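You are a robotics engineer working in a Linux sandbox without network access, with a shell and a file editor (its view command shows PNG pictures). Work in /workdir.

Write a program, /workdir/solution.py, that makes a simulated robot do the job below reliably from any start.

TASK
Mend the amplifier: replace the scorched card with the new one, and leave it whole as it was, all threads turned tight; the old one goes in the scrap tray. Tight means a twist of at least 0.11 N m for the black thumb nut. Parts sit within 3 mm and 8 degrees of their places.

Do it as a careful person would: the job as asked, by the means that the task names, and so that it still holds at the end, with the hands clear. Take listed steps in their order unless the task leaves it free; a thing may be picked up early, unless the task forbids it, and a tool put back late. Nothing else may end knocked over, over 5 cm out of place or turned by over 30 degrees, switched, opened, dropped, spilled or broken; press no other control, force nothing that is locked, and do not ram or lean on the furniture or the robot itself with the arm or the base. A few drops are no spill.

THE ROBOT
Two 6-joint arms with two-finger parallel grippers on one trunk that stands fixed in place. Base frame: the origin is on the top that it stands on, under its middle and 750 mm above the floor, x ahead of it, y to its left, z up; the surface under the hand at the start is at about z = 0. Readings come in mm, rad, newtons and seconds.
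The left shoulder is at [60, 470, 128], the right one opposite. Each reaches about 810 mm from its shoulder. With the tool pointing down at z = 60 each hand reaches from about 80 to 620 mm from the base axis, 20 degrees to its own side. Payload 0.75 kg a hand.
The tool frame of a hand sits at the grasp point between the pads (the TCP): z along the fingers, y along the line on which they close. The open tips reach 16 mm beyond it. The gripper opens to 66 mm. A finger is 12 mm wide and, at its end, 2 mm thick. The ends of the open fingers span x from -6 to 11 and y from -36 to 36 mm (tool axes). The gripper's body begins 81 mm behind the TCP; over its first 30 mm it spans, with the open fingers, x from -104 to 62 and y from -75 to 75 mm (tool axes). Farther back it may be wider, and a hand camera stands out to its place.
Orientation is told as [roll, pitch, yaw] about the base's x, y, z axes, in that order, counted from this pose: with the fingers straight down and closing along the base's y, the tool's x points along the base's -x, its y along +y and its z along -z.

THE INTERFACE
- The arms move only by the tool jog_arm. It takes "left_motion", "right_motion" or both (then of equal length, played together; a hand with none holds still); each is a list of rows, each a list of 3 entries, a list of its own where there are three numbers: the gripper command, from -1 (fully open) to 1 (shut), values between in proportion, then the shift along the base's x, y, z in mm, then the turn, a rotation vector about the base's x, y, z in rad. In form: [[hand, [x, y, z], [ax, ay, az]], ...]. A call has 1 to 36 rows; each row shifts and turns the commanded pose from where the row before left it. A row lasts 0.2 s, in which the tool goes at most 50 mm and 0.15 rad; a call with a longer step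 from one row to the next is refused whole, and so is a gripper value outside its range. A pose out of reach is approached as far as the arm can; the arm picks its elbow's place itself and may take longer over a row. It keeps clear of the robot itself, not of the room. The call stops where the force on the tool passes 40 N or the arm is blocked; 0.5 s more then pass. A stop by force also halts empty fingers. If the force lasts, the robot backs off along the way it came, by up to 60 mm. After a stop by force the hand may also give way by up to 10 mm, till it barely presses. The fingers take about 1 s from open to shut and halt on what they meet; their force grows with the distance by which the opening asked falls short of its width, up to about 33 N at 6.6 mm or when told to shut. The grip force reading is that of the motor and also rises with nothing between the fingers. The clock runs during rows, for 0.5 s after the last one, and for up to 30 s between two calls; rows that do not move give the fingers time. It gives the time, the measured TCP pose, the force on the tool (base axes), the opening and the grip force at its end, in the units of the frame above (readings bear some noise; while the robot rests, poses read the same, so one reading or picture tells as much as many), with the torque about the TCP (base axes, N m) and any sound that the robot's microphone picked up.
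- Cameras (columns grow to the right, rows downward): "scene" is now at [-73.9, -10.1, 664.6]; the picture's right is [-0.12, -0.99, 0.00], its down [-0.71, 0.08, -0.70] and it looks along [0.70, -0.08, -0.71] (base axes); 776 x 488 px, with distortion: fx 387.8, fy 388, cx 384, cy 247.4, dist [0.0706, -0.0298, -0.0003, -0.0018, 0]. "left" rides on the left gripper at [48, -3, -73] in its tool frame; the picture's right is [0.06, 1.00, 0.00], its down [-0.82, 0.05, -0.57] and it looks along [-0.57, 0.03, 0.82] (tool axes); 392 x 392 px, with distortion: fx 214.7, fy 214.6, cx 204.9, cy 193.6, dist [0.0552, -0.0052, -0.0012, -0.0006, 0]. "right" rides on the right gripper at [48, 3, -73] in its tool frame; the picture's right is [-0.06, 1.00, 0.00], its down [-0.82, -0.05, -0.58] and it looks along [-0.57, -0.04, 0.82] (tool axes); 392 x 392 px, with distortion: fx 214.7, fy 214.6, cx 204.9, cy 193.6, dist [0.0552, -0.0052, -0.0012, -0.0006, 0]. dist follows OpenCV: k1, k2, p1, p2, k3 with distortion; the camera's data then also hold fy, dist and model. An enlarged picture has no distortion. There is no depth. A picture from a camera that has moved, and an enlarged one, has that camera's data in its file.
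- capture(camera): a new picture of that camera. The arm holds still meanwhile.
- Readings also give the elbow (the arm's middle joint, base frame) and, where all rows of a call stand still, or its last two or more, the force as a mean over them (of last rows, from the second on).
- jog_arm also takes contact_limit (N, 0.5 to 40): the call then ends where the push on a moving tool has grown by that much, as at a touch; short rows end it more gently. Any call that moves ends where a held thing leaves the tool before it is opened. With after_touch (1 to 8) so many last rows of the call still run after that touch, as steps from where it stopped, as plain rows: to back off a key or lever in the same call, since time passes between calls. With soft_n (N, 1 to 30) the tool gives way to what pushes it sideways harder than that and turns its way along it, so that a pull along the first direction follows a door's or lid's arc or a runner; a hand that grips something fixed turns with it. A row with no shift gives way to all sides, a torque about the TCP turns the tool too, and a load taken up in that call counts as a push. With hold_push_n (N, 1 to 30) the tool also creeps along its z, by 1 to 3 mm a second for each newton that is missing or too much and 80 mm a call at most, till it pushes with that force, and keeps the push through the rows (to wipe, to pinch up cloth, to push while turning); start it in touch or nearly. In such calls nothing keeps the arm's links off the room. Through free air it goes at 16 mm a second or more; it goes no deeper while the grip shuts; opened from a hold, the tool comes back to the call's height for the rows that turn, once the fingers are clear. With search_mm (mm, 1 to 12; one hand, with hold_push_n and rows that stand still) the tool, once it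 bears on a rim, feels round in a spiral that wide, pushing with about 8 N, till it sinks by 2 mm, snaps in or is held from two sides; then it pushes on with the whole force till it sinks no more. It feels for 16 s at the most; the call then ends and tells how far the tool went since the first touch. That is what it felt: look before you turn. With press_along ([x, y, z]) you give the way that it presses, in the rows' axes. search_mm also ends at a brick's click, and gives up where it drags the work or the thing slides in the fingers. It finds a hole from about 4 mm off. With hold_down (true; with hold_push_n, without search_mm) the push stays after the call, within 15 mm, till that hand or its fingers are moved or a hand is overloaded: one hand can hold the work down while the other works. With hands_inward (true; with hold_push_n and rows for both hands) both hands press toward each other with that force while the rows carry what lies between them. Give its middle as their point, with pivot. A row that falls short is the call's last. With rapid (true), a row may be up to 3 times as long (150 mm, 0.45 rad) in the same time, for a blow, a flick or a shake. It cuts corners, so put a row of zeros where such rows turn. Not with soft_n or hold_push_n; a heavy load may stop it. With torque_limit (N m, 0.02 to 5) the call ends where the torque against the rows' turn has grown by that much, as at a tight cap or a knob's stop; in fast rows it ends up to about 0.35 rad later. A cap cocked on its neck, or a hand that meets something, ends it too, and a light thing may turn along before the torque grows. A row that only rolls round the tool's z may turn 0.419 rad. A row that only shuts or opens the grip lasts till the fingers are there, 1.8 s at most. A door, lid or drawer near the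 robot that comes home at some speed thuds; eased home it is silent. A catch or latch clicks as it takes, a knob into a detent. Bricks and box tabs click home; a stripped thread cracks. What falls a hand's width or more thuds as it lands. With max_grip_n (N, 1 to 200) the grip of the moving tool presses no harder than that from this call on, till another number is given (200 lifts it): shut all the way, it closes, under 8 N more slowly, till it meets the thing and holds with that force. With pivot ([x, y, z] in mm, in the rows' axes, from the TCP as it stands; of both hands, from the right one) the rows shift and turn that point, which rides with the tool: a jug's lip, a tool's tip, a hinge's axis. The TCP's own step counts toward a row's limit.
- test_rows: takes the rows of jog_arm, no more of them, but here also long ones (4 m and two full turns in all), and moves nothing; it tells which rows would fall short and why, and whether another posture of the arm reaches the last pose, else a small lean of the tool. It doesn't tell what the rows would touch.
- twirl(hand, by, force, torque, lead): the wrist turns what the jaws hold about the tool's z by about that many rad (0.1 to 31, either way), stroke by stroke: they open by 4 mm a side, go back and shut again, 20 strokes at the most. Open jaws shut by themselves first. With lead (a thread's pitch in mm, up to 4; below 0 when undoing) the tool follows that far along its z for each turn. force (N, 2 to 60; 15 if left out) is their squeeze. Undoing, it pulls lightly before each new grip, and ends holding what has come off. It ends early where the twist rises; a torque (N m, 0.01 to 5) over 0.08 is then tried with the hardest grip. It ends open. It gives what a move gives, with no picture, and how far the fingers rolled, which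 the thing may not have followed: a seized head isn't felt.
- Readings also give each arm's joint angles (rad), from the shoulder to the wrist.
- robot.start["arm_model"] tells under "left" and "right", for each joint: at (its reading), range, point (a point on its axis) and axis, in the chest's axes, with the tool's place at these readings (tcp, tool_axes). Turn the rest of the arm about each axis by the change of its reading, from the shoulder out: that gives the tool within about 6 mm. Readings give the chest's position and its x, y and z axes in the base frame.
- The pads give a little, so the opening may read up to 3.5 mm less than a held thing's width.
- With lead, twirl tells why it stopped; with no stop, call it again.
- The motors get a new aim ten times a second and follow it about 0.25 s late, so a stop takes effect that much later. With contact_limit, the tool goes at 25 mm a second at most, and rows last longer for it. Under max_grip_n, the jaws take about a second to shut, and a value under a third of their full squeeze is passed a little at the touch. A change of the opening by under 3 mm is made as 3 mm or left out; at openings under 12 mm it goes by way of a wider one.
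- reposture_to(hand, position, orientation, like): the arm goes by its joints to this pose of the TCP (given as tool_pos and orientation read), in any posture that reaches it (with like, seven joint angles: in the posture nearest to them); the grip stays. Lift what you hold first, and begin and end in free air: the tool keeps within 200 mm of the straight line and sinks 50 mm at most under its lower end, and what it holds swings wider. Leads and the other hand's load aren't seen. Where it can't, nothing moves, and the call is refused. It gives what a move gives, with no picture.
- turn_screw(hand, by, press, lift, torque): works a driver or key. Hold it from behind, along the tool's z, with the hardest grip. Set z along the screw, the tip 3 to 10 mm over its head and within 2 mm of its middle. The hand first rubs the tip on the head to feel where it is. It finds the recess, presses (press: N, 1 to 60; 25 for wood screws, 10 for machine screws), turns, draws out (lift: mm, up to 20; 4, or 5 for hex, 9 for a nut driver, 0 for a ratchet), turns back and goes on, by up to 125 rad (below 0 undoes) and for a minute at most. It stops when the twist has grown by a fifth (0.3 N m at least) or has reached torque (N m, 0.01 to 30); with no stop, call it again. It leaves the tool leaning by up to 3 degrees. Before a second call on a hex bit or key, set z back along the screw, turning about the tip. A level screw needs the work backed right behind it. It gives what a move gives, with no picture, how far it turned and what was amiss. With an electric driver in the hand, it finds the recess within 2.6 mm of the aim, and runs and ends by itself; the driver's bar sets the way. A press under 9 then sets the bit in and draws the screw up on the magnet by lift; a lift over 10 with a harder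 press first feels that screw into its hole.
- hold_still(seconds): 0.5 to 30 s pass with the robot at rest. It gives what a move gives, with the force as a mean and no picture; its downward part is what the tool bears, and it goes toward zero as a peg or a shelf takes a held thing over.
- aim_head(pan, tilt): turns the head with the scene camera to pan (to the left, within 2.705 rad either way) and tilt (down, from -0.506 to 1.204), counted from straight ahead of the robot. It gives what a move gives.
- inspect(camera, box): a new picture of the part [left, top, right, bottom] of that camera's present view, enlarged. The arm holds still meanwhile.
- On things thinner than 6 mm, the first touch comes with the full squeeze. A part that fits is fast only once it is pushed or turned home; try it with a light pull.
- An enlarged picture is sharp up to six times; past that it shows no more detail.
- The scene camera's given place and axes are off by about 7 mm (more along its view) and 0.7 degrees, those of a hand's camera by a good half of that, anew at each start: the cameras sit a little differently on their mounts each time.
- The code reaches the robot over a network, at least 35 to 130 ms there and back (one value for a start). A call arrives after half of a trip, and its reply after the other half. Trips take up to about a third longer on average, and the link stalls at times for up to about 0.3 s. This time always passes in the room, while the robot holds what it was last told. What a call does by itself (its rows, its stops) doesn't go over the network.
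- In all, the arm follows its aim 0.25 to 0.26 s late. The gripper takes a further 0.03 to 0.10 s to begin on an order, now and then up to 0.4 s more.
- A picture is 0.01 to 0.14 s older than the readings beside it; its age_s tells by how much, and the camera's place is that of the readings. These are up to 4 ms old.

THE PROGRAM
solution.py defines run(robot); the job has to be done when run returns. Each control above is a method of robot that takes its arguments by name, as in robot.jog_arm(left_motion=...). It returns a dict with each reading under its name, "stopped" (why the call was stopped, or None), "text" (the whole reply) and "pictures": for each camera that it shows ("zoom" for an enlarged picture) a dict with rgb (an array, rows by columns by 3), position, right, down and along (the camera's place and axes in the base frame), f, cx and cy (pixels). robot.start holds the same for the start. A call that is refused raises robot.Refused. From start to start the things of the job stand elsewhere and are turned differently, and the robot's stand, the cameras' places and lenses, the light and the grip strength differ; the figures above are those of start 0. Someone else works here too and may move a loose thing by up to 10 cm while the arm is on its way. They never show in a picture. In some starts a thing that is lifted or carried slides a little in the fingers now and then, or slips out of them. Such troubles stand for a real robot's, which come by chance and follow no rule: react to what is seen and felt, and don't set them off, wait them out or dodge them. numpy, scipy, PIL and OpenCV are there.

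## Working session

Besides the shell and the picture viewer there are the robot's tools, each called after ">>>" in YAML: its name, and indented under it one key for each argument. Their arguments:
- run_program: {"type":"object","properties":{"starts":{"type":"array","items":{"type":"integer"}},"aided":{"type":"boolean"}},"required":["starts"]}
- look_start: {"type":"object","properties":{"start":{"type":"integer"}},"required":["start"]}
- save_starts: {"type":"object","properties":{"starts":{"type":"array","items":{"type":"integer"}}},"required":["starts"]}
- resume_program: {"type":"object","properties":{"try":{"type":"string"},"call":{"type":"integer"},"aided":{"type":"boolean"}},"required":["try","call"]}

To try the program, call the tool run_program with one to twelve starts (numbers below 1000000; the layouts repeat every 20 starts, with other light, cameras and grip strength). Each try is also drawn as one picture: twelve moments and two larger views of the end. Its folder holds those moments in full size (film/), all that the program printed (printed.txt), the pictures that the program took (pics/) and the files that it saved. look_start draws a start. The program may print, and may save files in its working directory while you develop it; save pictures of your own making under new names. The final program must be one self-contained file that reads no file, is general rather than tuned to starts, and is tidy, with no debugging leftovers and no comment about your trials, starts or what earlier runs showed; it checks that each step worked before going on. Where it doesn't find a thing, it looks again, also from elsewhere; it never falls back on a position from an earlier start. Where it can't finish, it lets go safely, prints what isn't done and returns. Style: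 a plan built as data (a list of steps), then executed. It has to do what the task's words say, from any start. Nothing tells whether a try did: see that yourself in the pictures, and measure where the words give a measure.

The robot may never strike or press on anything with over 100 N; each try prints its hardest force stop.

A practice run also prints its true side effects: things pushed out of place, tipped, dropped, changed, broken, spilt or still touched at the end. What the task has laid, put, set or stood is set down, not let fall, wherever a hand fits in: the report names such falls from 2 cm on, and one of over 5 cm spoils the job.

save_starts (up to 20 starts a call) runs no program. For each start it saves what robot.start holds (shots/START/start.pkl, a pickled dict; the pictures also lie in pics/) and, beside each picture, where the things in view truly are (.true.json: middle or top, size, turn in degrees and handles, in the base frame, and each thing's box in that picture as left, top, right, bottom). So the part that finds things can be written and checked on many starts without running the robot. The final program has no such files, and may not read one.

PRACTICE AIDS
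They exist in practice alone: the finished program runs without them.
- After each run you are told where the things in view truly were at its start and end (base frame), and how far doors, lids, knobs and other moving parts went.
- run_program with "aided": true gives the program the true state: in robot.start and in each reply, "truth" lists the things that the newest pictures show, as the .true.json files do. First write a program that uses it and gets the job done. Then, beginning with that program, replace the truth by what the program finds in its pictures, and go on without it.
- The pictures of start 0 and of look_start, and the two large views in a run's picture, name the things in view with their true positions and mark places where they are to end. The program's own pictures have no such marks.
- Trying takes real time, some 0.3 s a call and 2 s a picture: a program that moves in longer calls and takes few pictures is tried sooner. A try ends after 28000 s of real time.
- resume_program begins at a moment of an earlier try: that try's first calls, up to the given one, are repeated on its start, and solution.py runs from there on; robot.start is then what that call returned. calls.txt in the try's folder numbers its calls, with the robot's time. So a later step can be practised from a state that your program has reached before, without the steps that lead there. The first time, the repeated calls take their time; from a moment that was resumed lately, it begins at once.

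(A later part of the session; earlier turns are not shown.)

```bash
cd /workdir && cat src/60_job* | head -330
```

```text
# ----------------------------------------------------------------------- job

TRAVEL = 130                                  # the TCP's height on its way from place to place
STROKE = 2 * WRIST_END
HANDOVER = frame((200, 0, 150), turn(Z * np.pi / 2) @ turn(-Y * np.pi / 4)) @ frame((0, 0, -30))
PATCHES = [(20, 170), (20, 400), (-200, 170), (20, -100), (-200, -100)]
LOOKOUTS = [(100, 50), (100, -50), (60, 190), (-70, 190), (0, 320), (-140, 40), (-140, -90),
            (-240, 170)]
PROBES = [(0, 0), (1.4, 0), (-1.4, 0), (0, 1.4), (0, -1.4)]


class Hands:
    """What the robot knows of the bench, and the moves that the steps have in common."""

    def __init__(self, robot):
        self.link = Link(robot)
        self.arms = {side: Arm(self.link, side) for side in ("left", "right")}
        self.parts = make_parts()
        self.amp = None           # the amplifier's pose
        self.head = None          # a picture of the scene camera, with its true pose

    def amplifier(self):
        """The amplifier's shape as it is now."""
        closed = self.parts["lid"].seated
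        shape = Shape() if closed else CASE
        for part in self.parts.values():
            if part.seated and closed == (part.seat[2, 3] > 60):
                shape = shape.plus(part.look.shape, part.seat)
        return shape

    def overview(self, point=None, radius=None):
        """A picture of the scene camera, whole or round a point."""
        eye = self.head.pose
        box = None if point is None else self.head.box_around(carry(inv(eye), point), radius)
        view = self.link.view("scene", box)
        view.pose = eye
        return view

    def spot_amplifier(self, near):
        """Where the scene camera shows the amplifier, if it does."""
        shape = self.amplifier()
        look = (Look(shape, "blue", (0, 0, 66), 80, 50, np.pi / 2, 120) if self.parts["lid"].seated
                else Look(shape, "blue", (0, 58, 44), 18, 12, np.pi / 2, 120))
        view = self.overview(near[:3, 3], 260)
        return next(iter(recognise(view, look, near, 220)), None)

    def hand_view(self, arm, point=None, radius=None, of=None):
        """A picture of a hand's camera, which knows what the hand's load hides."""
        view = arm.view(point, radius)
        view.solids = [(inv(arm.mount) @ part.held, part.look.shape.boxes)
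                       for part in self.parts.values()
                       if part.side == arm.side and part.held is not None and part is not of]
        return view

    def fix(self, arm, doubt=4):
        """Corrects the arm's pose by where its camera sees the amplifier."""
        view = self.hand_view(arm)
        pivot = carry(inv(self.amp), at_height(arm.pose, 65)[:3, 3])
        fit = locate([view], self.amplifier(), inv(view.pose) @ self.amp,
                     (doubt, doubt, 2 + doubt / 3, 0.04, 0.04, 0.04), pivot)
        if fit.share < 0.4 or fit.matched < 40:
            raise Trouble("the amplifier isn't where it was")
        arm.correct(self.amp @ inv(fit.pose) @ inv(arm.mount))

    def sight(self, part, pose, across, up):
        """The part's pose as its hand sees it, near a given one."""
        look = part.look
        size = norm(look.shape.arrays[0] - look.blob).max()
        view = self.hand_view(self.arms[part.side], carry(pose, look.blob), size + 12, part)
        fit = locate([view], look.shape, inv(view.pose) @ pose,
                     (across, across, up, look.tilt, look.tilt, min(look.swing + 0.004, 0.04)),
                     look.blob)
        if not is_good(fit, look):
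            raise Trouble(f"the {part.name} isn't seen where it should be")
        return view.pose @ fit.pose

    def gauge(self, part):
        """Measures how the part sits in the hand."""
        self.check_hold(part)
        tool = self.arms[part.side].pose
        part.held = inv(tool) @ self.sight(part, tool @ part.held, 2, 2)

    def holds(self, part):
        return part.held is not None and abs(self.arms[part.side].gap - part.width) < 2.5

    def check_hold(self, part):
        if not self.holds(part):
            raise Trouble(f"the {part.name} isn't in the hand")

    def go_home(self, arm):
        if norm(arm.pose[:3, 3] - arm.home[:3, 3]) > 40:
            arm.travel(arm.home, TRAVEL + 20)

    def arm_for(self, part):
        """The part's arm, with the other one out of its way."""
        if part.side is None:
            part.side = "left" if (self.amp @ part.seat)[1, 3] > 0 else "right"
        self.go_home(self.arms["right" if part.side == "left" else "left"])
        return self.arms[part.side]

    def best_grip(self, part, pose):
        """The part's pose, turned as makes no difference to it, and the handiest grip on it."""
        arm, half = self.arms[part.side], part.opening / 2
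        outline = [(x, side * y, z) for side in (-1, 1) for x, y, z in (
            (-6, half + 3, 16), (11, half + 3, 16), (-10, half + 12, -5), (14, half + 12, -5),
            (-12, half + 20, -25), (17, half + 20, -25), (-20, half + 32, -50), (20, half + 32, -50),
            (-104, 75, -81), (62, 75, -81), (-104, 0, -81), (62, 0, -60))]
        choices = []
        for grip, angle in itertools.product(part.grips, part.turns):
            turned = pose @ spin(Z * angle)
            tool = turned @ grip
            slack = min(*arm.slack(tool), *arm.slack(shifted(tool, Z * 28)))
            inside = np.min([72, 99, 78] - abs(carry(inv(self.amp) @ tool, outline)), axis=1)
            outward = tool[:3, 0] @ (arm.chain.points[0] - tool[:3, 3]) / 600
            choices.append((20 * (slack < 0) - 4 * min(slack, 0.3) + np.maximum(inside, 0).sum()
                            + 6 * lean_of(grip @ frame(axes=FINGERS_DOWN)) + abs(angle)
                            + 0.3 * outward, turned, grip))
        return min(choices, key=lambda choice: choice[0])[1:]

    def hints(self, part):
        """Poses near which a loose part may stand, the likeliest first."""
        arm = self.arms[part.side]
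        if part.place is not None:
            yield arm.as_true(part.place)
        self.go_home(arm)
        for x, y in PATCHES:
            patch = self.amp @ frame((x, arm.sign * y, 4))
            yield from recognise(self.overview(patch[:3, 3], 170), part.look, patch, 170, 4)[:1]
        for x, y in LOOKOUTS:
            yield self.amp @ frame((x, arm.sign * y, 4))

    def find(self, part):
        """Brings the part's hand over it, wherever it stands loose, and returns its pose."""
        arm = self.arm_for(part)
        for hint in self.hints(part):
            pose, grip = self.best_grip(part, hint)
            arm.travel(at_height(pose @ grip, TRAVEL), TRAVEL)
            view = self.hand_view(arm, carry(pose, part.look.blob), 110)
            poses = [found for found in recognise(view, part.look, pose, 110)
                     if np.any(abs((inv(self.amp) @ found)[:2, 3]) > (70, 100))]
            if poses:
                return min(poses, key=lambda found: norm(found[:2, 3] - pose[:2, 3]) // 20)
        raise Trouble(f"the {part.name} is nowhere to be seen")

    def close_on(self, part, pose, goal):
        """Goes the last way to a grip on the part and shuts the fingers."""
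        arm = self.arms[part.side]
        arm.move(goal, 7)
        arm.settle(goal, FAIR)
        arm.jaws(0)
        part.held = inv(arm.pose) @ pose
        self.check_hold(part)

    def let_go(self, part):
        """Opens the fingers and lifts them clear."""
        arm = self.arms[part.side]
        arm.jaws(part.opening)
        part.held = None
        arm.move(shifted(arm.pose, Z * 20), 10, free=False)

    def hold(self, part):
        """The arm that holds the loose part; picks it up if it is not in the hand."""
        arm = self.arm_for(part)
        if not self.holds(part):
            part.held = None
            arm.jaws(part.opening)
            pose, grip = self.best_grip(part, self.find(part))
            part.place = arm.as_read(pose)
            arm.travel(shifted(pose @ grip, Z * 28), TRAVEL)
            pose = self.sight(part, pose, 4, 2)
            arm.move(shifted(pose @ grip, Z * 12), 8)
            pose = self.sight(part, pose, 2, 1)
            self.close_on(part, pose, pose @ grip)
            arm.move(shifted(arm.pose, Z * 26), 7, free=False)
            self.gauge(part)
        return arm

    def over_seat(self, part, goal):
        """Brings the part's hand just over a pose at the amplifier, looking as it comes down."""
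        arm = self.arm_for(part)
        arm.travel(at_height(goal, TRAVEL), TRAVEL)
        self.fix(arm, 8)
        arm.move(goal, 15)
        self.fix(arm)
        return arm

    def grasp(self, part, wrist=None, rise=0):
        """Takes hold of a seated part; of a nut, with the wrist at an angle."""
        seat = shifted(self.amp @ part.seat, Z * rise)
        self.arm_for(part).jaws(part.opening)
        arm = self.over_seat(part, shifted(seat @ part.grips[0], Z * 18))
        if wrist is not None:
            arm.glide(arm.turning_wrist(wrist))
            seat = flat(*seat[:3, 3], heading(arm.pose))
        self.close_on(part, seat, seat @ part.grips[0])
        return arm

    def rises(self, arm, lift, pace=4):
        """Lifts the hand a little; whether it has followed or is held back."""
        start = arm.pose
        arm.move(shifted(start, Z * lift), pace, free=False)
        return arm.pose[2, 3] - start[2, 3] > max(lift / 2, lift - 6)

    def set_down(self, part, spot):
        """Lowers the held part onto a spot until that bears it, and lets go."""
        arm, goal = self.arms[part.side], spot @ inv(part.held)
        arm.travel(shifted(goal, Z * 14), TRAVEL)
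        self.check_hold(part)
        for depth in (4, 8, 12, 16):
            arm.move(shifted(goal, -Z * depth), 4, free=False)
            if arm.pose[2, 3] > goal[2, 3] - depth + 2.5:
                break
        part.place = arm.as_read(arm.pose @ part.held)
        self.let_go(part)

    def height(self, part):
        """How far the held part is above its seat."""
        return (self.arms[part.side].pose @ part.held)[2, 3] - part.seat[2, 3]

    def aim(self, part, height, probe=(0, 0)):
        """The tool pose that has the held part so far over its seat."""
        return shifted(self.amp @ part.seat, (*probe, height)) @ inv(part.held)

    def engage(self, part):
        """Lowers the held part onto its pins or into its socket; returns where it went in."""
        arm = self.arms[part.side]
        for probe in PROBES:
            above = self.aim(part, part.lead + 2, probe)
            arm.move(above, 5)
            arm.settle(above, FINE)
            arm.move(self.aim(part, part.lead - 7, probe), 2.5, free=False)
            if self.height(part) < part.lead - 3:
                return probe
            self.rises(arm, 5)
        raise Trouble(f"the {part.name} doesn't go onto its seat")

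    def check_seat(self, part, tolerance):
        """Looks whether the part, let go of, is down on its seat."""
        seat = self.amp @ part.seat
        if self.sight(part, seat, 0.8, 4)[2, 3] - seat[2, 3] > tolerance:
            raise Trouble(f"the {part.name} stands too high")


class Job(Hands):
    """The steps. Each can be begun again after a trouble."""

    def get_ready(self):
        for arm in self.arms.values():
            arm.reposture(arm.home)
        for pan in (0, 0.4, -0.4):
            self.link.call("aim_head", pan=pan, tilt=0.95)
            self.head = self.link.view("scene")
            pose = self.spot_amplifier(flat(340, 450 * pan, 0))
            if pose is not None:
                break
        else:
            raise Trouble("the amplifier is nowhere to be seen")
        self.amp = flat(*pose[:2, 3], 0, yaw_of(pose))
        self.head.pose = self.amp @ inv(pose) @ self.head.pose
        for arm in self.arms.values():
            arm.travel(pointing_down(carry(self.amp, (-120, arm.sign * 320, 150))), 150)
            arm.calibrate()
            arm.travel(pointing_down(carry(self.amp, (-30, arm.sign * 70, 160))), 160)
            self.fix(arm, 16)
            self.go_home(arm)

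    def unscrew(self, nut):
        arm = self.grasp(nut, WRIST_END)
        arm.glide(arm.rolling(-STROKE))
        for stroke in range(2, 13):
            arm.glide(arm.gripping(31) + arm.rows(shifted(arm.command, Z * 0.75))
                      + arm.rolling(STROKE) + arm.gripping(0) + arm.rolling(-STROKE))
            self.check_hold(nut)
            if stroke >= 7:
                nut.held = inv(arm.pose) @ flat(*(self.amp @ nut.seat)[:2, 3], 71, heading(arm.pose))
                if self.rises(arm, 5):
                    nut.seated = False
                    self.rises(arm, 10)
                    return
                arm.glide(arm.turning_wrist(-WRIST_END))
        raise Trouble(f"the {nut.name} doesn't come off")

    def lift_off(self, part):
        if not self.rises(self.grasp(part), part.lead + 8):
            raise Trouble(f"the {part.name} doesn't come off")
        self.check_hold(part)
        part.seated = False

    def put_aside(self, part):
        arm, view = self.hold(part), self.overview()
        for x, y, z in part.spots:
            spot = self.amp @ frame((x, arm.sign * y, z))
            if is_plain(view, spot, *part.room):
                self.set_down(part, spot)
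                self.sight(part, arm.as_true(part.place), 3, 1)
                return
        raise Trouble(f"there is no room for the {part.name}")

    def pull_out(self, card):
        arm = self.grasp(card)
        start = arm.pose
        for force in range(3, 30, 2):
            arm.push(at_height(start, arm.pose[2, 3] + 0.5), Z * force)
            if self.height(card) > card.lead - 2:
                break
        self.fix(arm)
        if self.height(card) < card.lead - 3:
            raise Trouble("the card doesn't come out of its socket")
        card.seated = False
        arm.move(self.aim(card, 45), 8, free=False)
        self.check_hold(card)

    def scrap(self, card):
        arm, tray = self.hold(card), self.parts["scrap tray"]
        pose = self.best_grip(tray, self.find(tray))[0]
        self.set_down(card, flat(*pose[:2, 3], 9, yaw_of(pose)))
        arm.move(shifted(arm.pose, Z * 40))
        view = arm.view()
        floor = view.project(carry(inv(view.pose), grid(pose @ frame((0, 0, 12)), 40, 52, 2)))
        dark = (sample(view.tone("red", 1), floor) < 25) & (sample(view.hidden, floor) < 0.5)
        if dark.sum() < 100:
            raise Trouble("the scorched card isn't in the scrap tray")

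    def hand_over(self, card):
        """The left hand picks the new card up by its back, and the right takes it by its top."""
        lying, taker = self.parts["lying card"], self.arms[card.side]
        giver = self.hold(lying)
        if lean_of(lying.held @ frame(axes=FINGERS_DOWN)) > 0.18:
            self.put_aside(lying)
            self.hold(lying)
```

```bash
cd /workdir && cat src/60_job* | tail -n +331; cat src/70_plan*
```

```text
        giver.travel(HANDOVER @ inv(lying.held @ LYING), 160)
        self.gauge(lying)
        pose = giver.pose @ lying.held @ LYING
        taker.jaws(card.opening)
        taker.travel(pose @ card.grips[0] @ frame((0, 0, -45)), 190)
        pose = self.sight(card, pose, 5, 4)
        taker.move(pose @ card.grips[0] @ frame((0, 0, -20)), 10)
        pose = self.sight(card, pose, 2, 2)
        self.close_on(card, pose, pose @ card.grips[0])
        giver.jaws(66)
        lying.held = None
        giver.move(giver.pose @ frame((0, 0, -70)))
        self.gauge(card)

    def plug_in(self, card):
        if not self.holds(card):
            card.held = None
            self.hand_over(card)
        arm = self.over_seat(card, self.aim(card, card.lead + 12))
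        self.gauge(card)
        arm.move(self.aim(card, card.lead + 3), 8)
        self.fix(arm)
        self.engage(card)
        for force in range(6, 33, 3):
            arm.push(shifted(arm.pose, -Z * 0.5), -Z * force)
        card.seated = True
        self.let_go(card)
        self.check_seat(card, 2)

    def put_on(self, part):
        """Lowers the bar onto its pins or the lid onto its studs."""
        arm = self.arm_for(part)
        if part.name == "lid":
            if not self.holds(part):
                self.over_seat(part, shifted(self.amp @ part.seat @ part.grips[0], Z * 13))
            self.hold(part)
            arm.travel(self.aim(part, part.lead + 6), TRAVEL)
        else:
            self.hold(part)
            self.over_seat(part, self.aim(part, part.lead + 5))
        self.gauge(part)
        arm.move(self.aim(part, -4, self.engage(part)), 3, free=False)
        if self.height(part) > 2.5:
            raise Trouble(f"the {part.name} doesn't go all the way down")
        part.seated = True
        self.let_go(part)
        self.check_seat(part, 3)

    def start_thread(self, nut):
        self.hold(nut)
        arm = self.over_seat(nut, self.aim(nut, nut.lead + 8))
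        self.gauge(nut)
        stud = (self.amp @ nut.seat)[:3, 3]
        for probe in PROBES:
            arm.glide(arm.turning_wrist(-WRIST_END))
            above = pointing_down(stud + (*probe, nut.lead + 1.5), heading(arm.pose))
            above = above @ frame(-nut.held[:3, 3])
            arm.move(above, 5)
            arm.settle(above, FINE)
            arm.move(shifted(above, -Z * 8), 3, free=False)
            arm.glide(arm.rolling(WRIST_END - arm.joints[5]))
            if not self.rises(arm, 5):
                nut.seated = True
                return self.let_go(nut)
        raise Trouble(f"the {nut.name} doesn't take the thread")

    def tighten(self, nut):
        arm = self.grasp(nut, -WRIST_END, 2.5)
        for _ in range(10):
            if arm.send(arm.rolling(WRIST_END - arm.joints[5]), torque_limit=0.06):
                arm.glide(arm.easing() + arm.gripping(31) + arm.rolling(-arm.joints[5])
                          + arm.gripping(0) + arm.rolling(-0.8))
                self.check_hold(nut)
                if arm.send(arm.rolling(2.4, 0.15), torque_limit=0.14):
                    break
            arm.glide(arm.gripping(31) + arm.rolling(-WRIST_END - arm.joints[5]) + arm.gripping(0))
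            self.check_hold(nut)
        else:
            raise Trouble(f"the {nut.name} doesn't get tight")
        self.let_go(nut)
        arm.reposture(at_height(self.amp @ nut.seat @ nut.grips[0], 112))
        self.fix(arm)
        self.check_seat(nut, 1.5)

    def stand_clear(self):
        for arm in self.arms.values():
            self.go_home(arm)
        if self.spot_amplifier(self.amp) is None:
            raise Trouble("the amplifier doesn't look whole")

    def recover(self):
        """Takes the hands out of the work, with what they hold loose, and looks afresh."""
        loads = {}
        for part in self.parts.values():
            if self.holds(part) and not part.seated:
                loads[part.side] = part
            else:
                part.held = None
        for arm in sorted(self.arms.values(), key=lambda arm: arm.side in loads):
            if arm.side not in loads:
                arm.jaws(max(arm.gap + 8, 36) if arm.grip > 0 else arm.gap)
                arm.move(arm.pose @ frame((0, 0, -25)), 8, free=False)
            arm.move(arm.reachable(at_height(arm.pose, max(arm.pose[2, 3], TRAVEL + 20))), 15,
                     free=False)
            self.go_home(arm)
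            arm.reposture(arm.home)
        if self.amp is not None:
            pose = self.spot_amplifier(self.amp)
            if pose is not None:
                self.amp = flat(*pose[:2, 3], 0, yaw_of(pose))

    def give_up(self):
        """Sets down what the hands hold, and takes them out of the work."""
        self.recover()
        for part in self.parts.values():
            if self.holds(part):
                arm = self.arms[part.side]
                self.set_down(part, self.amp @ frame((-70, arm.sign * 310, 5)))
                self.go_home(arm)


# ---------------------------------------------------------------------- plan

class Step(NamedTuple):
    words: str
    action: object
    part: str = None


PLAN = [
    Step("find the amplifier", Job.get_ready),
    *[step for nut in NUTS for step in (Step(f"undo the {nut}", Job.unscrew, nut),
                                        Step(f"put the {nut} aside", Job.put_aside, nut))],
    Step("lift off the lid", Job.lift_off, "lid"),
    Step("put the lid aside", Job.put_aside, "lid"),
    Step("lift off the retainer bar", Job.lift_off, "bar"),
    Step("put the retainer bar aside", Job.put_aside, "bar"),
    Step("pull out the scorched card", Job.pull_out, "scorched card"),
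    Step("put the scorched card in the scrap tray", Job.scrap, "scorched card"),
    Step("plug in the new card", Job.plug_in, "new card"),
    Step("put the retainer bar on", Job.put_on, "bar"),
    Step("put the lid on", Job.put_on, "lid"),
    *[step for nut in NUTS for step in (Step(f"start the {nut}", Job.start_thread, nut),
                                        Step(f"tighten the {nut}", Job.tighten, nut))],
    Step("stand clear and look the amplifier over", Job.stand_clear),
]
ATTEMPTS = 4


def perform(job, step, troubles):
    """Tries a step until it has worked; returns whether it has."""
    for attempt in range(ATTEMPTS):
        try:
            if attempt:
                job.recover()
            step.action(job, *[job.parts[step.part]] if step.part else [])
            return True
        except troubles as trouble:
            print(f"Trouble while trying to {step.words}: {trouble}")
    return False


def run(robot):
    job, troubles = Job(robot), (Trouble, robot.Refused)
    for done, step in enumerate(PLAN):
        if not perform(job, step, troubles):
            print("Not done:", "; ".join(step.words for step in PLAN[done:]))
            try:
                job.give_up()
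            except troubles as trouble:
                print("The hands could not be cleared:", trouble)
            return
    print("The amplifier is mended.")
```

```bash
cd /workdir && cat dev/mk.py dev/full.py dev/x1.py dev/ed.py dev/env.py; cat tmp/fr.py
```

```text
# usage: mk.py [extra.py|-] [run step]   -> solution.py (dev build);  mk.py final -> clean build
import sys,glob,pickle,zlib,base64
txt=''.join(open(f).read() for f in sorted(glob.glob('/workdir/src/*.py')))
if sys.argv[1:]!=['final']:
    if len(sys.argv)>2:
        d=glob.glob('/workdir/runs/%s*'%sys.argv[2])[0]
        st=pickle.load(open(d+'/states.pkl','rb'))[int(sys.argv[3])]
        txt+='STATE=%r\n'%base64.b64encode(zlib.compress(st))
        print('resume',d.split('/')[-1],'call',pickle.loads(st)['calls'])
    txt+=open('/workdir/dev/full.py').read()
    if len(sys.argv)>1 and sys.argv[1]!='-': txt+=open(sys.argv[1]).read()
compile(txt,'s','exec')
open('/workdir/solution.py','w').write(txt)
import pickle, builtins, base64, zlib, time, traceback
def print(*a):
    with open('out.txt','a') as f: builtins.print(*[str(x).replace('np.float64','') for x in a],file=f)
np.set_printoptions(precision=1,suppress=True,linewidth=200)
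LOG=[]; OFFSET=0; STATES={}; STATE=globals().get('STATE'); T0=time.time(); JOB=[None]
def ncalls(): return OFFSET+len(LOG)
_call=Link.call
def _logged(self,control,**kw):
    try: r=_call(self,control,**kw)
    except Exception as e:
        print(ncalls(),'REFUSED',control,e); raise
    LOG.append((ncalls()+1,control,kw,dict(r),{k:v for k,v in self.readings.items() if k not in('pictures','truth','text','arm_model')}))
    if r.get('stopped'): print(ncalls(),'STOPPED',r['stopped'][:70])
    if r.get('heard'): print(ncalls(),'SOUND',r['heard'])
    return r
Link.call=_logged
_view=Arm.view
def _view2(self,*a):
    v=_view(self,*a); LOG[-1][3].update(cam=v.pose.copy(),mount=self.mount.copy(),gap=self.gap,side=self.side); return v
Arm.view=_view2
_ov=Hands.overview
def _ov2(self,*a):
    v=_ov(self,*a); LOG[-1][3].update(eye=v.pose.copy()); return v
Hands.overview=_ov2
DEG=np.array([1,1,1,57.3,57.3,57.3])
_locate=locate
def locate(views,shape,expected,doubt,pivot=(0,0,0),count=3):
    f=_locate(views,shape,expected,doubt,pivot,count)
    import sys; who=sys._getframe(1); name=who.f_code.co_name
    if name=='sight': name=sys._getframe(2).f_code.co_name+':'+who.f_locals['part'].name
    LOG[-1][3].update(fit=f.pose,expected=expected,doubt=doubt,pivot=pivot,rows=shape.rows,boxes=shape.boxes,solids=views[0].solids,who=name)
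    print(ncalls(),' ',name,round(f.matched),'%.2f'%f.share,difference(expected,f.pose,pivot)*DEG); return f
_rec=recognise; _good=is_good; FITS=[]
def is_good(f,l): FITS.append('%d/%.2f'%(f.matched,f.share)); return _good(f,l)
def recognise(view,look,near,radius,count=3):
    FITS.clear(); r=_rec(view,look,near,radius,count)
    print(ncalls(),'  recognise',look.tone,' '.join(FITS[:5]),[(p[:3,3],round(np.degrees(yaw_of(p)))) for p in r[:1]],'near',near[:3,3]); return r
def truth(name,near=None):
    T=JOB[0].link.readings.get('truth',[]); key={'new':'new card','lyi':'new card','sco':'scorched','lid':'lid','bar':'bar','scr':'scrap tray'}.get(name[:3],'nut')
    T=[t for t in T if key in t['name'] and 'centre' in t]
    if near is not None: T=sorted(T,key=lambda t:norm(np.array(t['centre'])-near))[:1]
    return ' '.join('%s y%d t%d'%(np.array(t['centre']),t['yaw'],t['tilt']) for t in T)
def say(a,t=''):
    j=JOB[0]; h=[p for p in j.parts.values() if p.side==a.side and p.held is not None]
    print(ncalls(),t,a.side[0],a.pose[:3,3],'q6 %.2f'%a.joints[5],'gap',a.gap,'F',a.read('force'),*(['est',(a.pose@h[0].held)[:3,3],'true',truth(h[0].name,a.pose[:3,3])] if h else []))
def traced(cls,name,fn):
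    f=getattr(cls,name)
    def g(self,*a,**k):
        r=f(self,*a,**k); fn(self,r,*a,**k); return r
    setattr(cls,name,g)
traced(Arm,'push',lambda s,r,g,F:say(s,'  push %.0f amp %s'%(F[2],[(t['centre'],t['tilt']) for t in s.link.readings.get('truth',[]) if 'bench' in t['name']])))
traced(Arm,'settle',lambda s,r,*a,**k:say(s,'  settle %.1f'%r))
traced(Arm,'move',lambda s,r,g,pace=25,free=True:None if free else say(s,'  move to z %.1f'%g[2,3]))
traced(Hands,'close_on',lambda s,r,p,*a:say(s.arms[p.side],'  grip'))
_plain=is_plain
def is_plain(view,pose,hx,hy):
    r=_plain(view,pose,hx,hy)
    if not r: print(ncalls(),'  not plain',pose[:3,3])
    return r
FIELDS=('side','seated','place','held')
def dump_state(job,tag):
    arms={s:({k:v for k,v in vars(a).items() if k not in('link','chain','lens')},vars(a.chain)) for s,a in job.arms.items()}
    def lens(v): return None if v is None else dict(focal=v.focal,centre=v.centre,dist=v.dist,pose=v.pose,shape=v.rgb.shape)
    STATES[tag]=pickle.dumps(dict(calls=ncalls(),step=tag,arms=arms,lens={s:lens(a.lens) for s,a in job.arms.items()},head=lens(job.head),amp=job.amp,
        parts={n:{k:getattr(p,k) for k in FIELDS} for n,p in job.parts.items()},readings={k:v for k,v in job.link.readings.items() if k not in('pictures','text','arm_model')}))
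    pickle.dump(STATES,open('states.pkl','wb'))
def load_state(robot):
    global OFFSET
    s=pickle.loads(zlib.decompress(base64.b64decode(STATE))); OFFSET=s['calls']
    def lens(d):
        v=object.__new__(View); vars(v).update(d); v.rgb=np.zeros(d['shape']); return v
    job=object.__new__(Job); job.link=Link(robot); job.link.readings=s['readings']; job.amp=s['amp']; job.head=lens(s['head']); job.arms={}; job.parts=make_parts()
    for side,(av,cv) in s['arms'].items():
        a=object.__new__(Arm); vars(a).update(av); a.link=job.link; a.chain=object.__new__(Chain); vars(a.chain).update(cv); a.lens=lens(s['lens'][side]); job.arms[side]=a
    for n,d in s['parts'].items(): vars(job.parts[n]).update(d)
    return job,s['step']
def run(robot):
    job,first=load_state(robot) if STATE else (Job(robot),0); JOB[0]=job; troubles=(Trouble,robot.Refused)
    try:
        for k,step in enumerate(globals().get('DEVPLAN',PLAN)):
            if k<first: continue
            if k>=globals().get('LAST',99): break
            if k: dump_state(job,k)
            print('== %d %s | call %d t %.0f real %.0f'%(k,step.words,ncalls(),job.link.readings['time_s'],time.time()-T0))
            if not perform(job,step,troubles):
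                print('GAVE UP'); builtins.print('GAVE UP at',step.words); job.give_up(); return
        print('== END call %d t %.0f real %.0f'%(ncalls(),job.link.readings['time_s'],time.time()-T0))
    except Exception:
        print(traceback.format_exc()); raise
    finally:
        pickle.dump((robot.start,LOG),open('log.pkl','wb'))
ATTEMPTS=2
def _t1(job):
    p=job.parts['lying card']; job.hand_over(job.parts['new card'])
def _t2(job):
    job.scrap(job.parts['new card'])
DEVPLAN=[PLAN[0],Step('handover',_t1),Step('scrap',_t2),Step('clear',Job.stand_clear)]
def sub(f,a,b):
    import glob
    f=glob.glob('/workdir/src/%s*.py'%f)[0]
    t=open(f).read(); assert t.count(a)==1,(f,a,t.count(a)); open(f,'w').write(t.replace(a,b))
import glob as _g
for _f in sorted(_g.glob('/workdir/src/*.py'))+['/workdir/dev/dbg.py']:
    exec(compile(open(_f).read(),_f,'exec'))
exec(open('/workdir/dev/env.py').read())
import glob,sys
D=[]
for f in sorted(glob.glob('/workdir/runs/01[345689]*/log.pkl')+glob.glob('/workdir/runs/02*/log.pkl')):
    st,LOG=pickle.load(open(f,'rb'))
    if 'arm_model' not in st or LOG[0][0]!=1: continue
    for side in('left','right'):
        ch=Chain(st['arm_model'][side],np.array(st['chest position'])); cmd=None; last=None; ok=True
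        for n,c,kw,r,rd in LOG:
            if c=='reposture_to' and kw['hand']==side: cmd=frame(kw['position'],Rotation.from_euler('xyz',kw['orientation']).as_matrix()@FINGERS_DOWN); ok=True; last=None
            m=kw.get(side+'_motion')
            if m and cmd is not None:
                if r['stopped']: ok=False
                cs=[cmd]
                for x in m: cmd=frame(cmd[:3,3]+x[1],turn(x[2])@cmd[:3,:3]); cs.append(cmd)
                q=ch.inverse(toolread(rd,side),np.array(rd[side+'_joint angles'])[JOINTS]*ch.signs); qc=ch.inverse(cmd,q)
                if ok and last is not None and rd[side+'_finger_gap']>28 and 3<=len(m) and abs(qc-q).max()<.06:
                    w=qc-ch.inverse(cs[max(len(cs)-4,1)],q); dq=q-last
                    P=np.array(rd[side+'_tool_pos']); el=np.array(rd[side+'_elbow'])
                    D.append((f.split('/')[-2]+side[0],qc-q,np.sign(w)*(abs(w)>.008)*(abs(dq)>.008)*(np.sign(dq)==np.sign(w) if len(m)<7 else 1),norm(P[:2]-ch.points[0,:2]),norm((P-el)[:2]),abs(w)))
                last=q
names=sorted({d[0] for d in D}); E=np.array([d[1] for d in D])*1e3; S=np.array([d[2] for d in D]); r=np.array([d[3] for d in D]); N=np.array([d[0] for d in D]); V=np.array([d[5] for d in D])
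for j in range(6):
    k=(S[:,j]!=0); u=(r[k]-400)/100; s=S[k,j]; fast=(V[k,j]>.1)*1.; A=np.c_[np.ones(k.sum()),u,s,s*u,s*fast]; w=np.ones(k.sum())
    for _ in range(8):
        c=np.linalg.lstsq(A*w[:,None],E[k,j]*w,rcond=None)[0]; res=E[k,j]-A@c; w=1/np.sqrt(1+(res/3)**2)
    print('J',j+1,k.sum(),'centre %.1f %+.1f/100mm band %.1f %+.1f/100mm fast %.1f'%tuple(c),'mad %.1f'%np.median(abs(res)))
    if j in(1,2):
        o=[]
        for nm in names:
            up=res[(N[k]==nm)&(s>0)]; dn=res[(N[k]==nm)&(s<0)]
            if len(up)>2 and len(dn)>2: o.append('%.0f/%.0f'%((np.median(up)+np.median(dn))/2,(np.median(up)-np.median(dn))/2))
        print('   centre/band per arm',' '.join(o))
```

```bash
cd /workdir && cat dev/dbg.py; ls runs | tail -30; ls dev
```

```text
import pickle
def overlay(view,shape,pose,k=2,reach=2.5):
    im=cv2.resize((255*(view.rgb/255)**0.7).astype(np.uint8),None,fx=k,fy=k,interpolation=cv2.INTER_CUBIC)
    return draw(im,view,shape,pose,k,reach)
def draw(im,view,shape,pose,k=2,reach=2.5):
    g=np.sqrt(view.focal[0]/215)
    P,tg,n,tr=find_edges(view,shape,pose,reach*g)
    if len(P):
        uv=view.project(carry(pose,P)); miss=np.sum((tg-uv)*n,1)
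        for p,m,t in zip(uv,miss,tr):
            cv2.circle(im,tuple(np.round((p+.5)*k-.5).astype(int)),1,(0,255,0) if t>.3 and abs(m)<.8*g else (255,0,0) if t>.3 else (255,0,255),-1)
    return im
def tile(ims,cols):
    h=max(i.shape[0] for i in ims); w=max(i.shape[1] for i in ims)
    ims=[np.pad(i,((0,h-i.shape[0]),(0,w-i.shape[1]),(0,0))) for i in ims]
    while len(ims)%cols: ims.append(np.zeros_like(ims[0]))
    return np.vstack([np.hstack(ims[i:i+cols]) for i in range(0,len(ims),cols)])
def save(name,rgb): cv2.imwrite('/workdir/tmp/'+name+'.png',np.ascontiguousarray(rgb[:,:,::-1]))
def loadlog(n,start='*'):
    import glob,pickle
    return pickle.load(open(glob.glob('/workdir/runs/%03d_start%s/log.pkl'%(n,start))[0],'rb'))
np.set_printoptions(precision=2,suppress=True,linewidth=200)
def toolread(rd,h): return frame(rd[h+'_tool_pos'],Rotation.from_euler('xyz',rd[h+'_orientation']).as_matrix()@FINGERS_DOWN)
def logview(LOG,n):
    row=[r for r in LOG if r[0]==n][0]; r=row[3]; v=View(list(r['pictures'].values())[0])
    if 'cam' in r:
        v.pose=r['cam']; v.mount=r['mount']; v.gap=r['gap']
        for side in (-1, 1):
            c=finger_corners(r['gap'],side); v.hide(carry(inv(r['mount']),[*c,c[-1]+side*90*Y,c[0]+side*90*Y]),round(v.focal[0]/90))
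    return v
def rect(v,pose,x0,x1,y0,y1,z,s=5,step=10,g=.8):
    """pose: thing in camera frame. picture: +x up, +y left"""
    Xs,Ys=np.meshgrid(np.arange(x1,x0,-1/s),np.arange(y1,y0,-1/s),indexing='ij')
    uv=v.project(carry(pose,np.dstack([Xs,Ys,np.full(Xs.shape,z)]))).astype(np.float32)
    im=cv2.remap((255*(v.rgb/255)**g).astype(np.uint8),uv[...,0],uv[...,1],cv2.INTER_CUBIC)
    for x in range(int(np.ceil(x0/step))*step,int(x1)+1,step):
        r=int(round((x1-x)*s)); cv2.putText(im,str(x),(2,r+4),0,0.35,(255,0,255),1)
        for y in range(int(np.ceil(y0/step))*step,int(y1)+1,step): cv2.drawMarker(im,(int(round((y1-y)*s)),r),(255,0,255),cv2.MARKER_CROSS,3)
    for y in range(int(np.ceil(y0/step))*step,int(y1)+1,step): cv2.putText(im,str(y),(int(round((y1-y)*s))-10,10),0,0.35,(255,0,255),1)
    return im
def bundle(groups,poses,fn,params,free,reaches=(6,5,4,3,3,2.5),doubt=(3,3,3,.03,.03,.03),pivot=(0,0,40),pd=3.):
    """groups: list of lists of views sharing a camera pose; poses: thing in camera frame"""
    params=dict(params); p0=dict(params); poses=[p.copy() for p in poses]; e0=[p.copy() for p in poses]; pivot=np.array(pivot,float); n=len(free)
    for reach in reaches:
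        sh=fn(**params); P0=sh.arrays[0]
        dP=[]
        for k in free:
            q=dict(params); q[k]+=1e-3; Pk=fn(**q).arrays[0]
            dP.append((Pk-P0)/1e-3 if Pk.shape==P0.shape else -(fn(**dict(params,**{k:params[k]-1e-3})).arrays[0]-P0)/1e-3)
        dP=np.array(dP).reshape(n,len(P0),3); key={tuple(np.round(p,6)):i for i,p in enumerate(P0)}
        N=n+6*len(poses); H=np.zeros((N,N)); g=np.zeros(N); tot=vis=0
        for i,(vs,pose) in enumerate(zip(groups,poses)):
            sl=slice(n+6*i,n+6*i+6); S=np.diag(1/np.square(doubt)); H[sl,sl]+=S; g[sl]-=S@difference(e0[i],pose,pivot)
            for v in vs:
                gr=np.sqrt(v.focal[0]/215); P,tg,nr,tr=find_edges(v,sh,pose,reach*gr)
                if not len(P): continue
                idx=[key[tuple(np.round(p,6))] for p in P]; loc=carry(pose,P); uv=v.project(loc); miss=np.sum((tg-uv)*nr,1)
                s=np.stack([np.sum((v.project(loc+.01*ax)-uv)*nr,1) for ax in pose[:3,:3].T],1)*100
                Jm=np.zeros((len(P),N)); Jm[:,sl]=np.c_[s,np.cross(P-pivot,s)]; Jm[:,:n]=np.einsum('kij,ij->ik',dP[:,idx],s)
                w=tr/(1+(miss/(.3*reach*gr))**2)**2; tot+=w.sum(); vis+=len(P); w=w/(.7*gr)**2
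                H+=Jm.T@(Jm*w[:,None]); g+=Jm.T@(w*miss)
        H[:n,:n]+=np.eye(n)/pd**2; g[:n]-=np.array([params[k]-p0[k] for k in free])/pd**2
        d=np.linalg.solve(H,g)
        for k,x in zip(free,d): params[k]+=x
        poses=[nudged(p,d[n+6*i:n+6*i+6],pivot) for i,p in enumerate(poses)]
    sd=np.sqrt(np.diag(inv(H)))
    print('share %.2f'%(tot/vis),'  '.join('%s=%.2f(%.2f)'%(k,params[k],s) for k,s in zip(free,sd)))
    return params,poses
def logpic(LOG,n,size=470,fit=True):
    r=[x for x in LOG if x[0]==n][0][3]; v=logview(LOG,n)
    if fit and 'fit' in r:
        sh=Shape(); sh.rows=r['rows']; sh.boxes=r['boxes']; v.solids=r['solids']; im=overlay(v,sh,r['fit'])
    else: im=(255*(v.rgb/255)**.7).astype(np.uint8)
    im=cv2.resize(im,(size*im.shape[1]//im.shape[0],size),interpolation=cv2.INTER_AREA if im.shape[0]>size else cv2.INTER_CUBIC)
    return cv2.putText(im,str(n),(4,16),0,.6,(255,0,255),2)
def logrows(LOG,a,b,side):
    for n,c,kw,r,rd in LOG:
        if a<=n<=b and c=='jog_arm':
            m=kw.get(side+'_motion'); 
            if m: print(n,len(m),'shift',np.sum([x[1] for x in m],0).round(1),'turn',np.degrees(np.sum([x[2] for x in m],0)).round(1),'pos',rd[side+'_tool_pos'],np.degrees(rd[side+'_orientation']).round(1),'F',rd[side+'_force'],rd[side+'_finger_gap'])
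def joint_log(st,LOG,side,a,b):
    ch=Chain(st['arm_model'][side],np.array(st['chest position'])); cmd=None; last=None
    for n,c,kw,r,rd in LOG:
        if c=='reposture_to' and kw['hand']==side: cmd=frame(kw['position'],Rotation.from_euler('xyz',kw['orientation']).as_matrix()@FINGERS_DOWN)
        m=kw.get(side+'_motion')
        if m and cmd is not None:
            for x in m: cmd=frame(cmd[:3,3]+x[1],turn(x[2])@cmd[:3,:3])
            q=ch.inverse(toolread(rd,side),np.array(rd[side+'_joint angles'])[JOINTS]*ch.signs); e=ch.inverse(cmd,q)-q
            if a<=n<=b: print(n,len(m),'t',rd['time_s'],'dq',((q-last)*1e3).round(0),'cmd-q',(e*1e3).round(0),'F',rd[side+'_force'],r['stopped'] or '')
            last=q
005_start6
005_start7
006_start5
007_start5
007_start6
008_start5
009_start5
010_start5
011_start5
012_start5
013_start0
013_start1
013_start15
013_start3
013_start5
013_start9
014_start5
015_start5
016_start17
016_start5
016_start6
016_start7
017_start17
017_start5
017_start6
017_start7
018_start0
018_start12
018_start15
018_start16
an.py
arm0.py
base.py
dbg.py
dev.py
e1.py
e10.py
e11.py
e12.py
e13.py
e2.py
e3.py
e4.py
e5.py
e6.py
e7.py
e8.py
e9.py
ed.py
env.py
fit0.py
full.py
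kin.py
mk.py
mont.py
proto.py
x1.py
```

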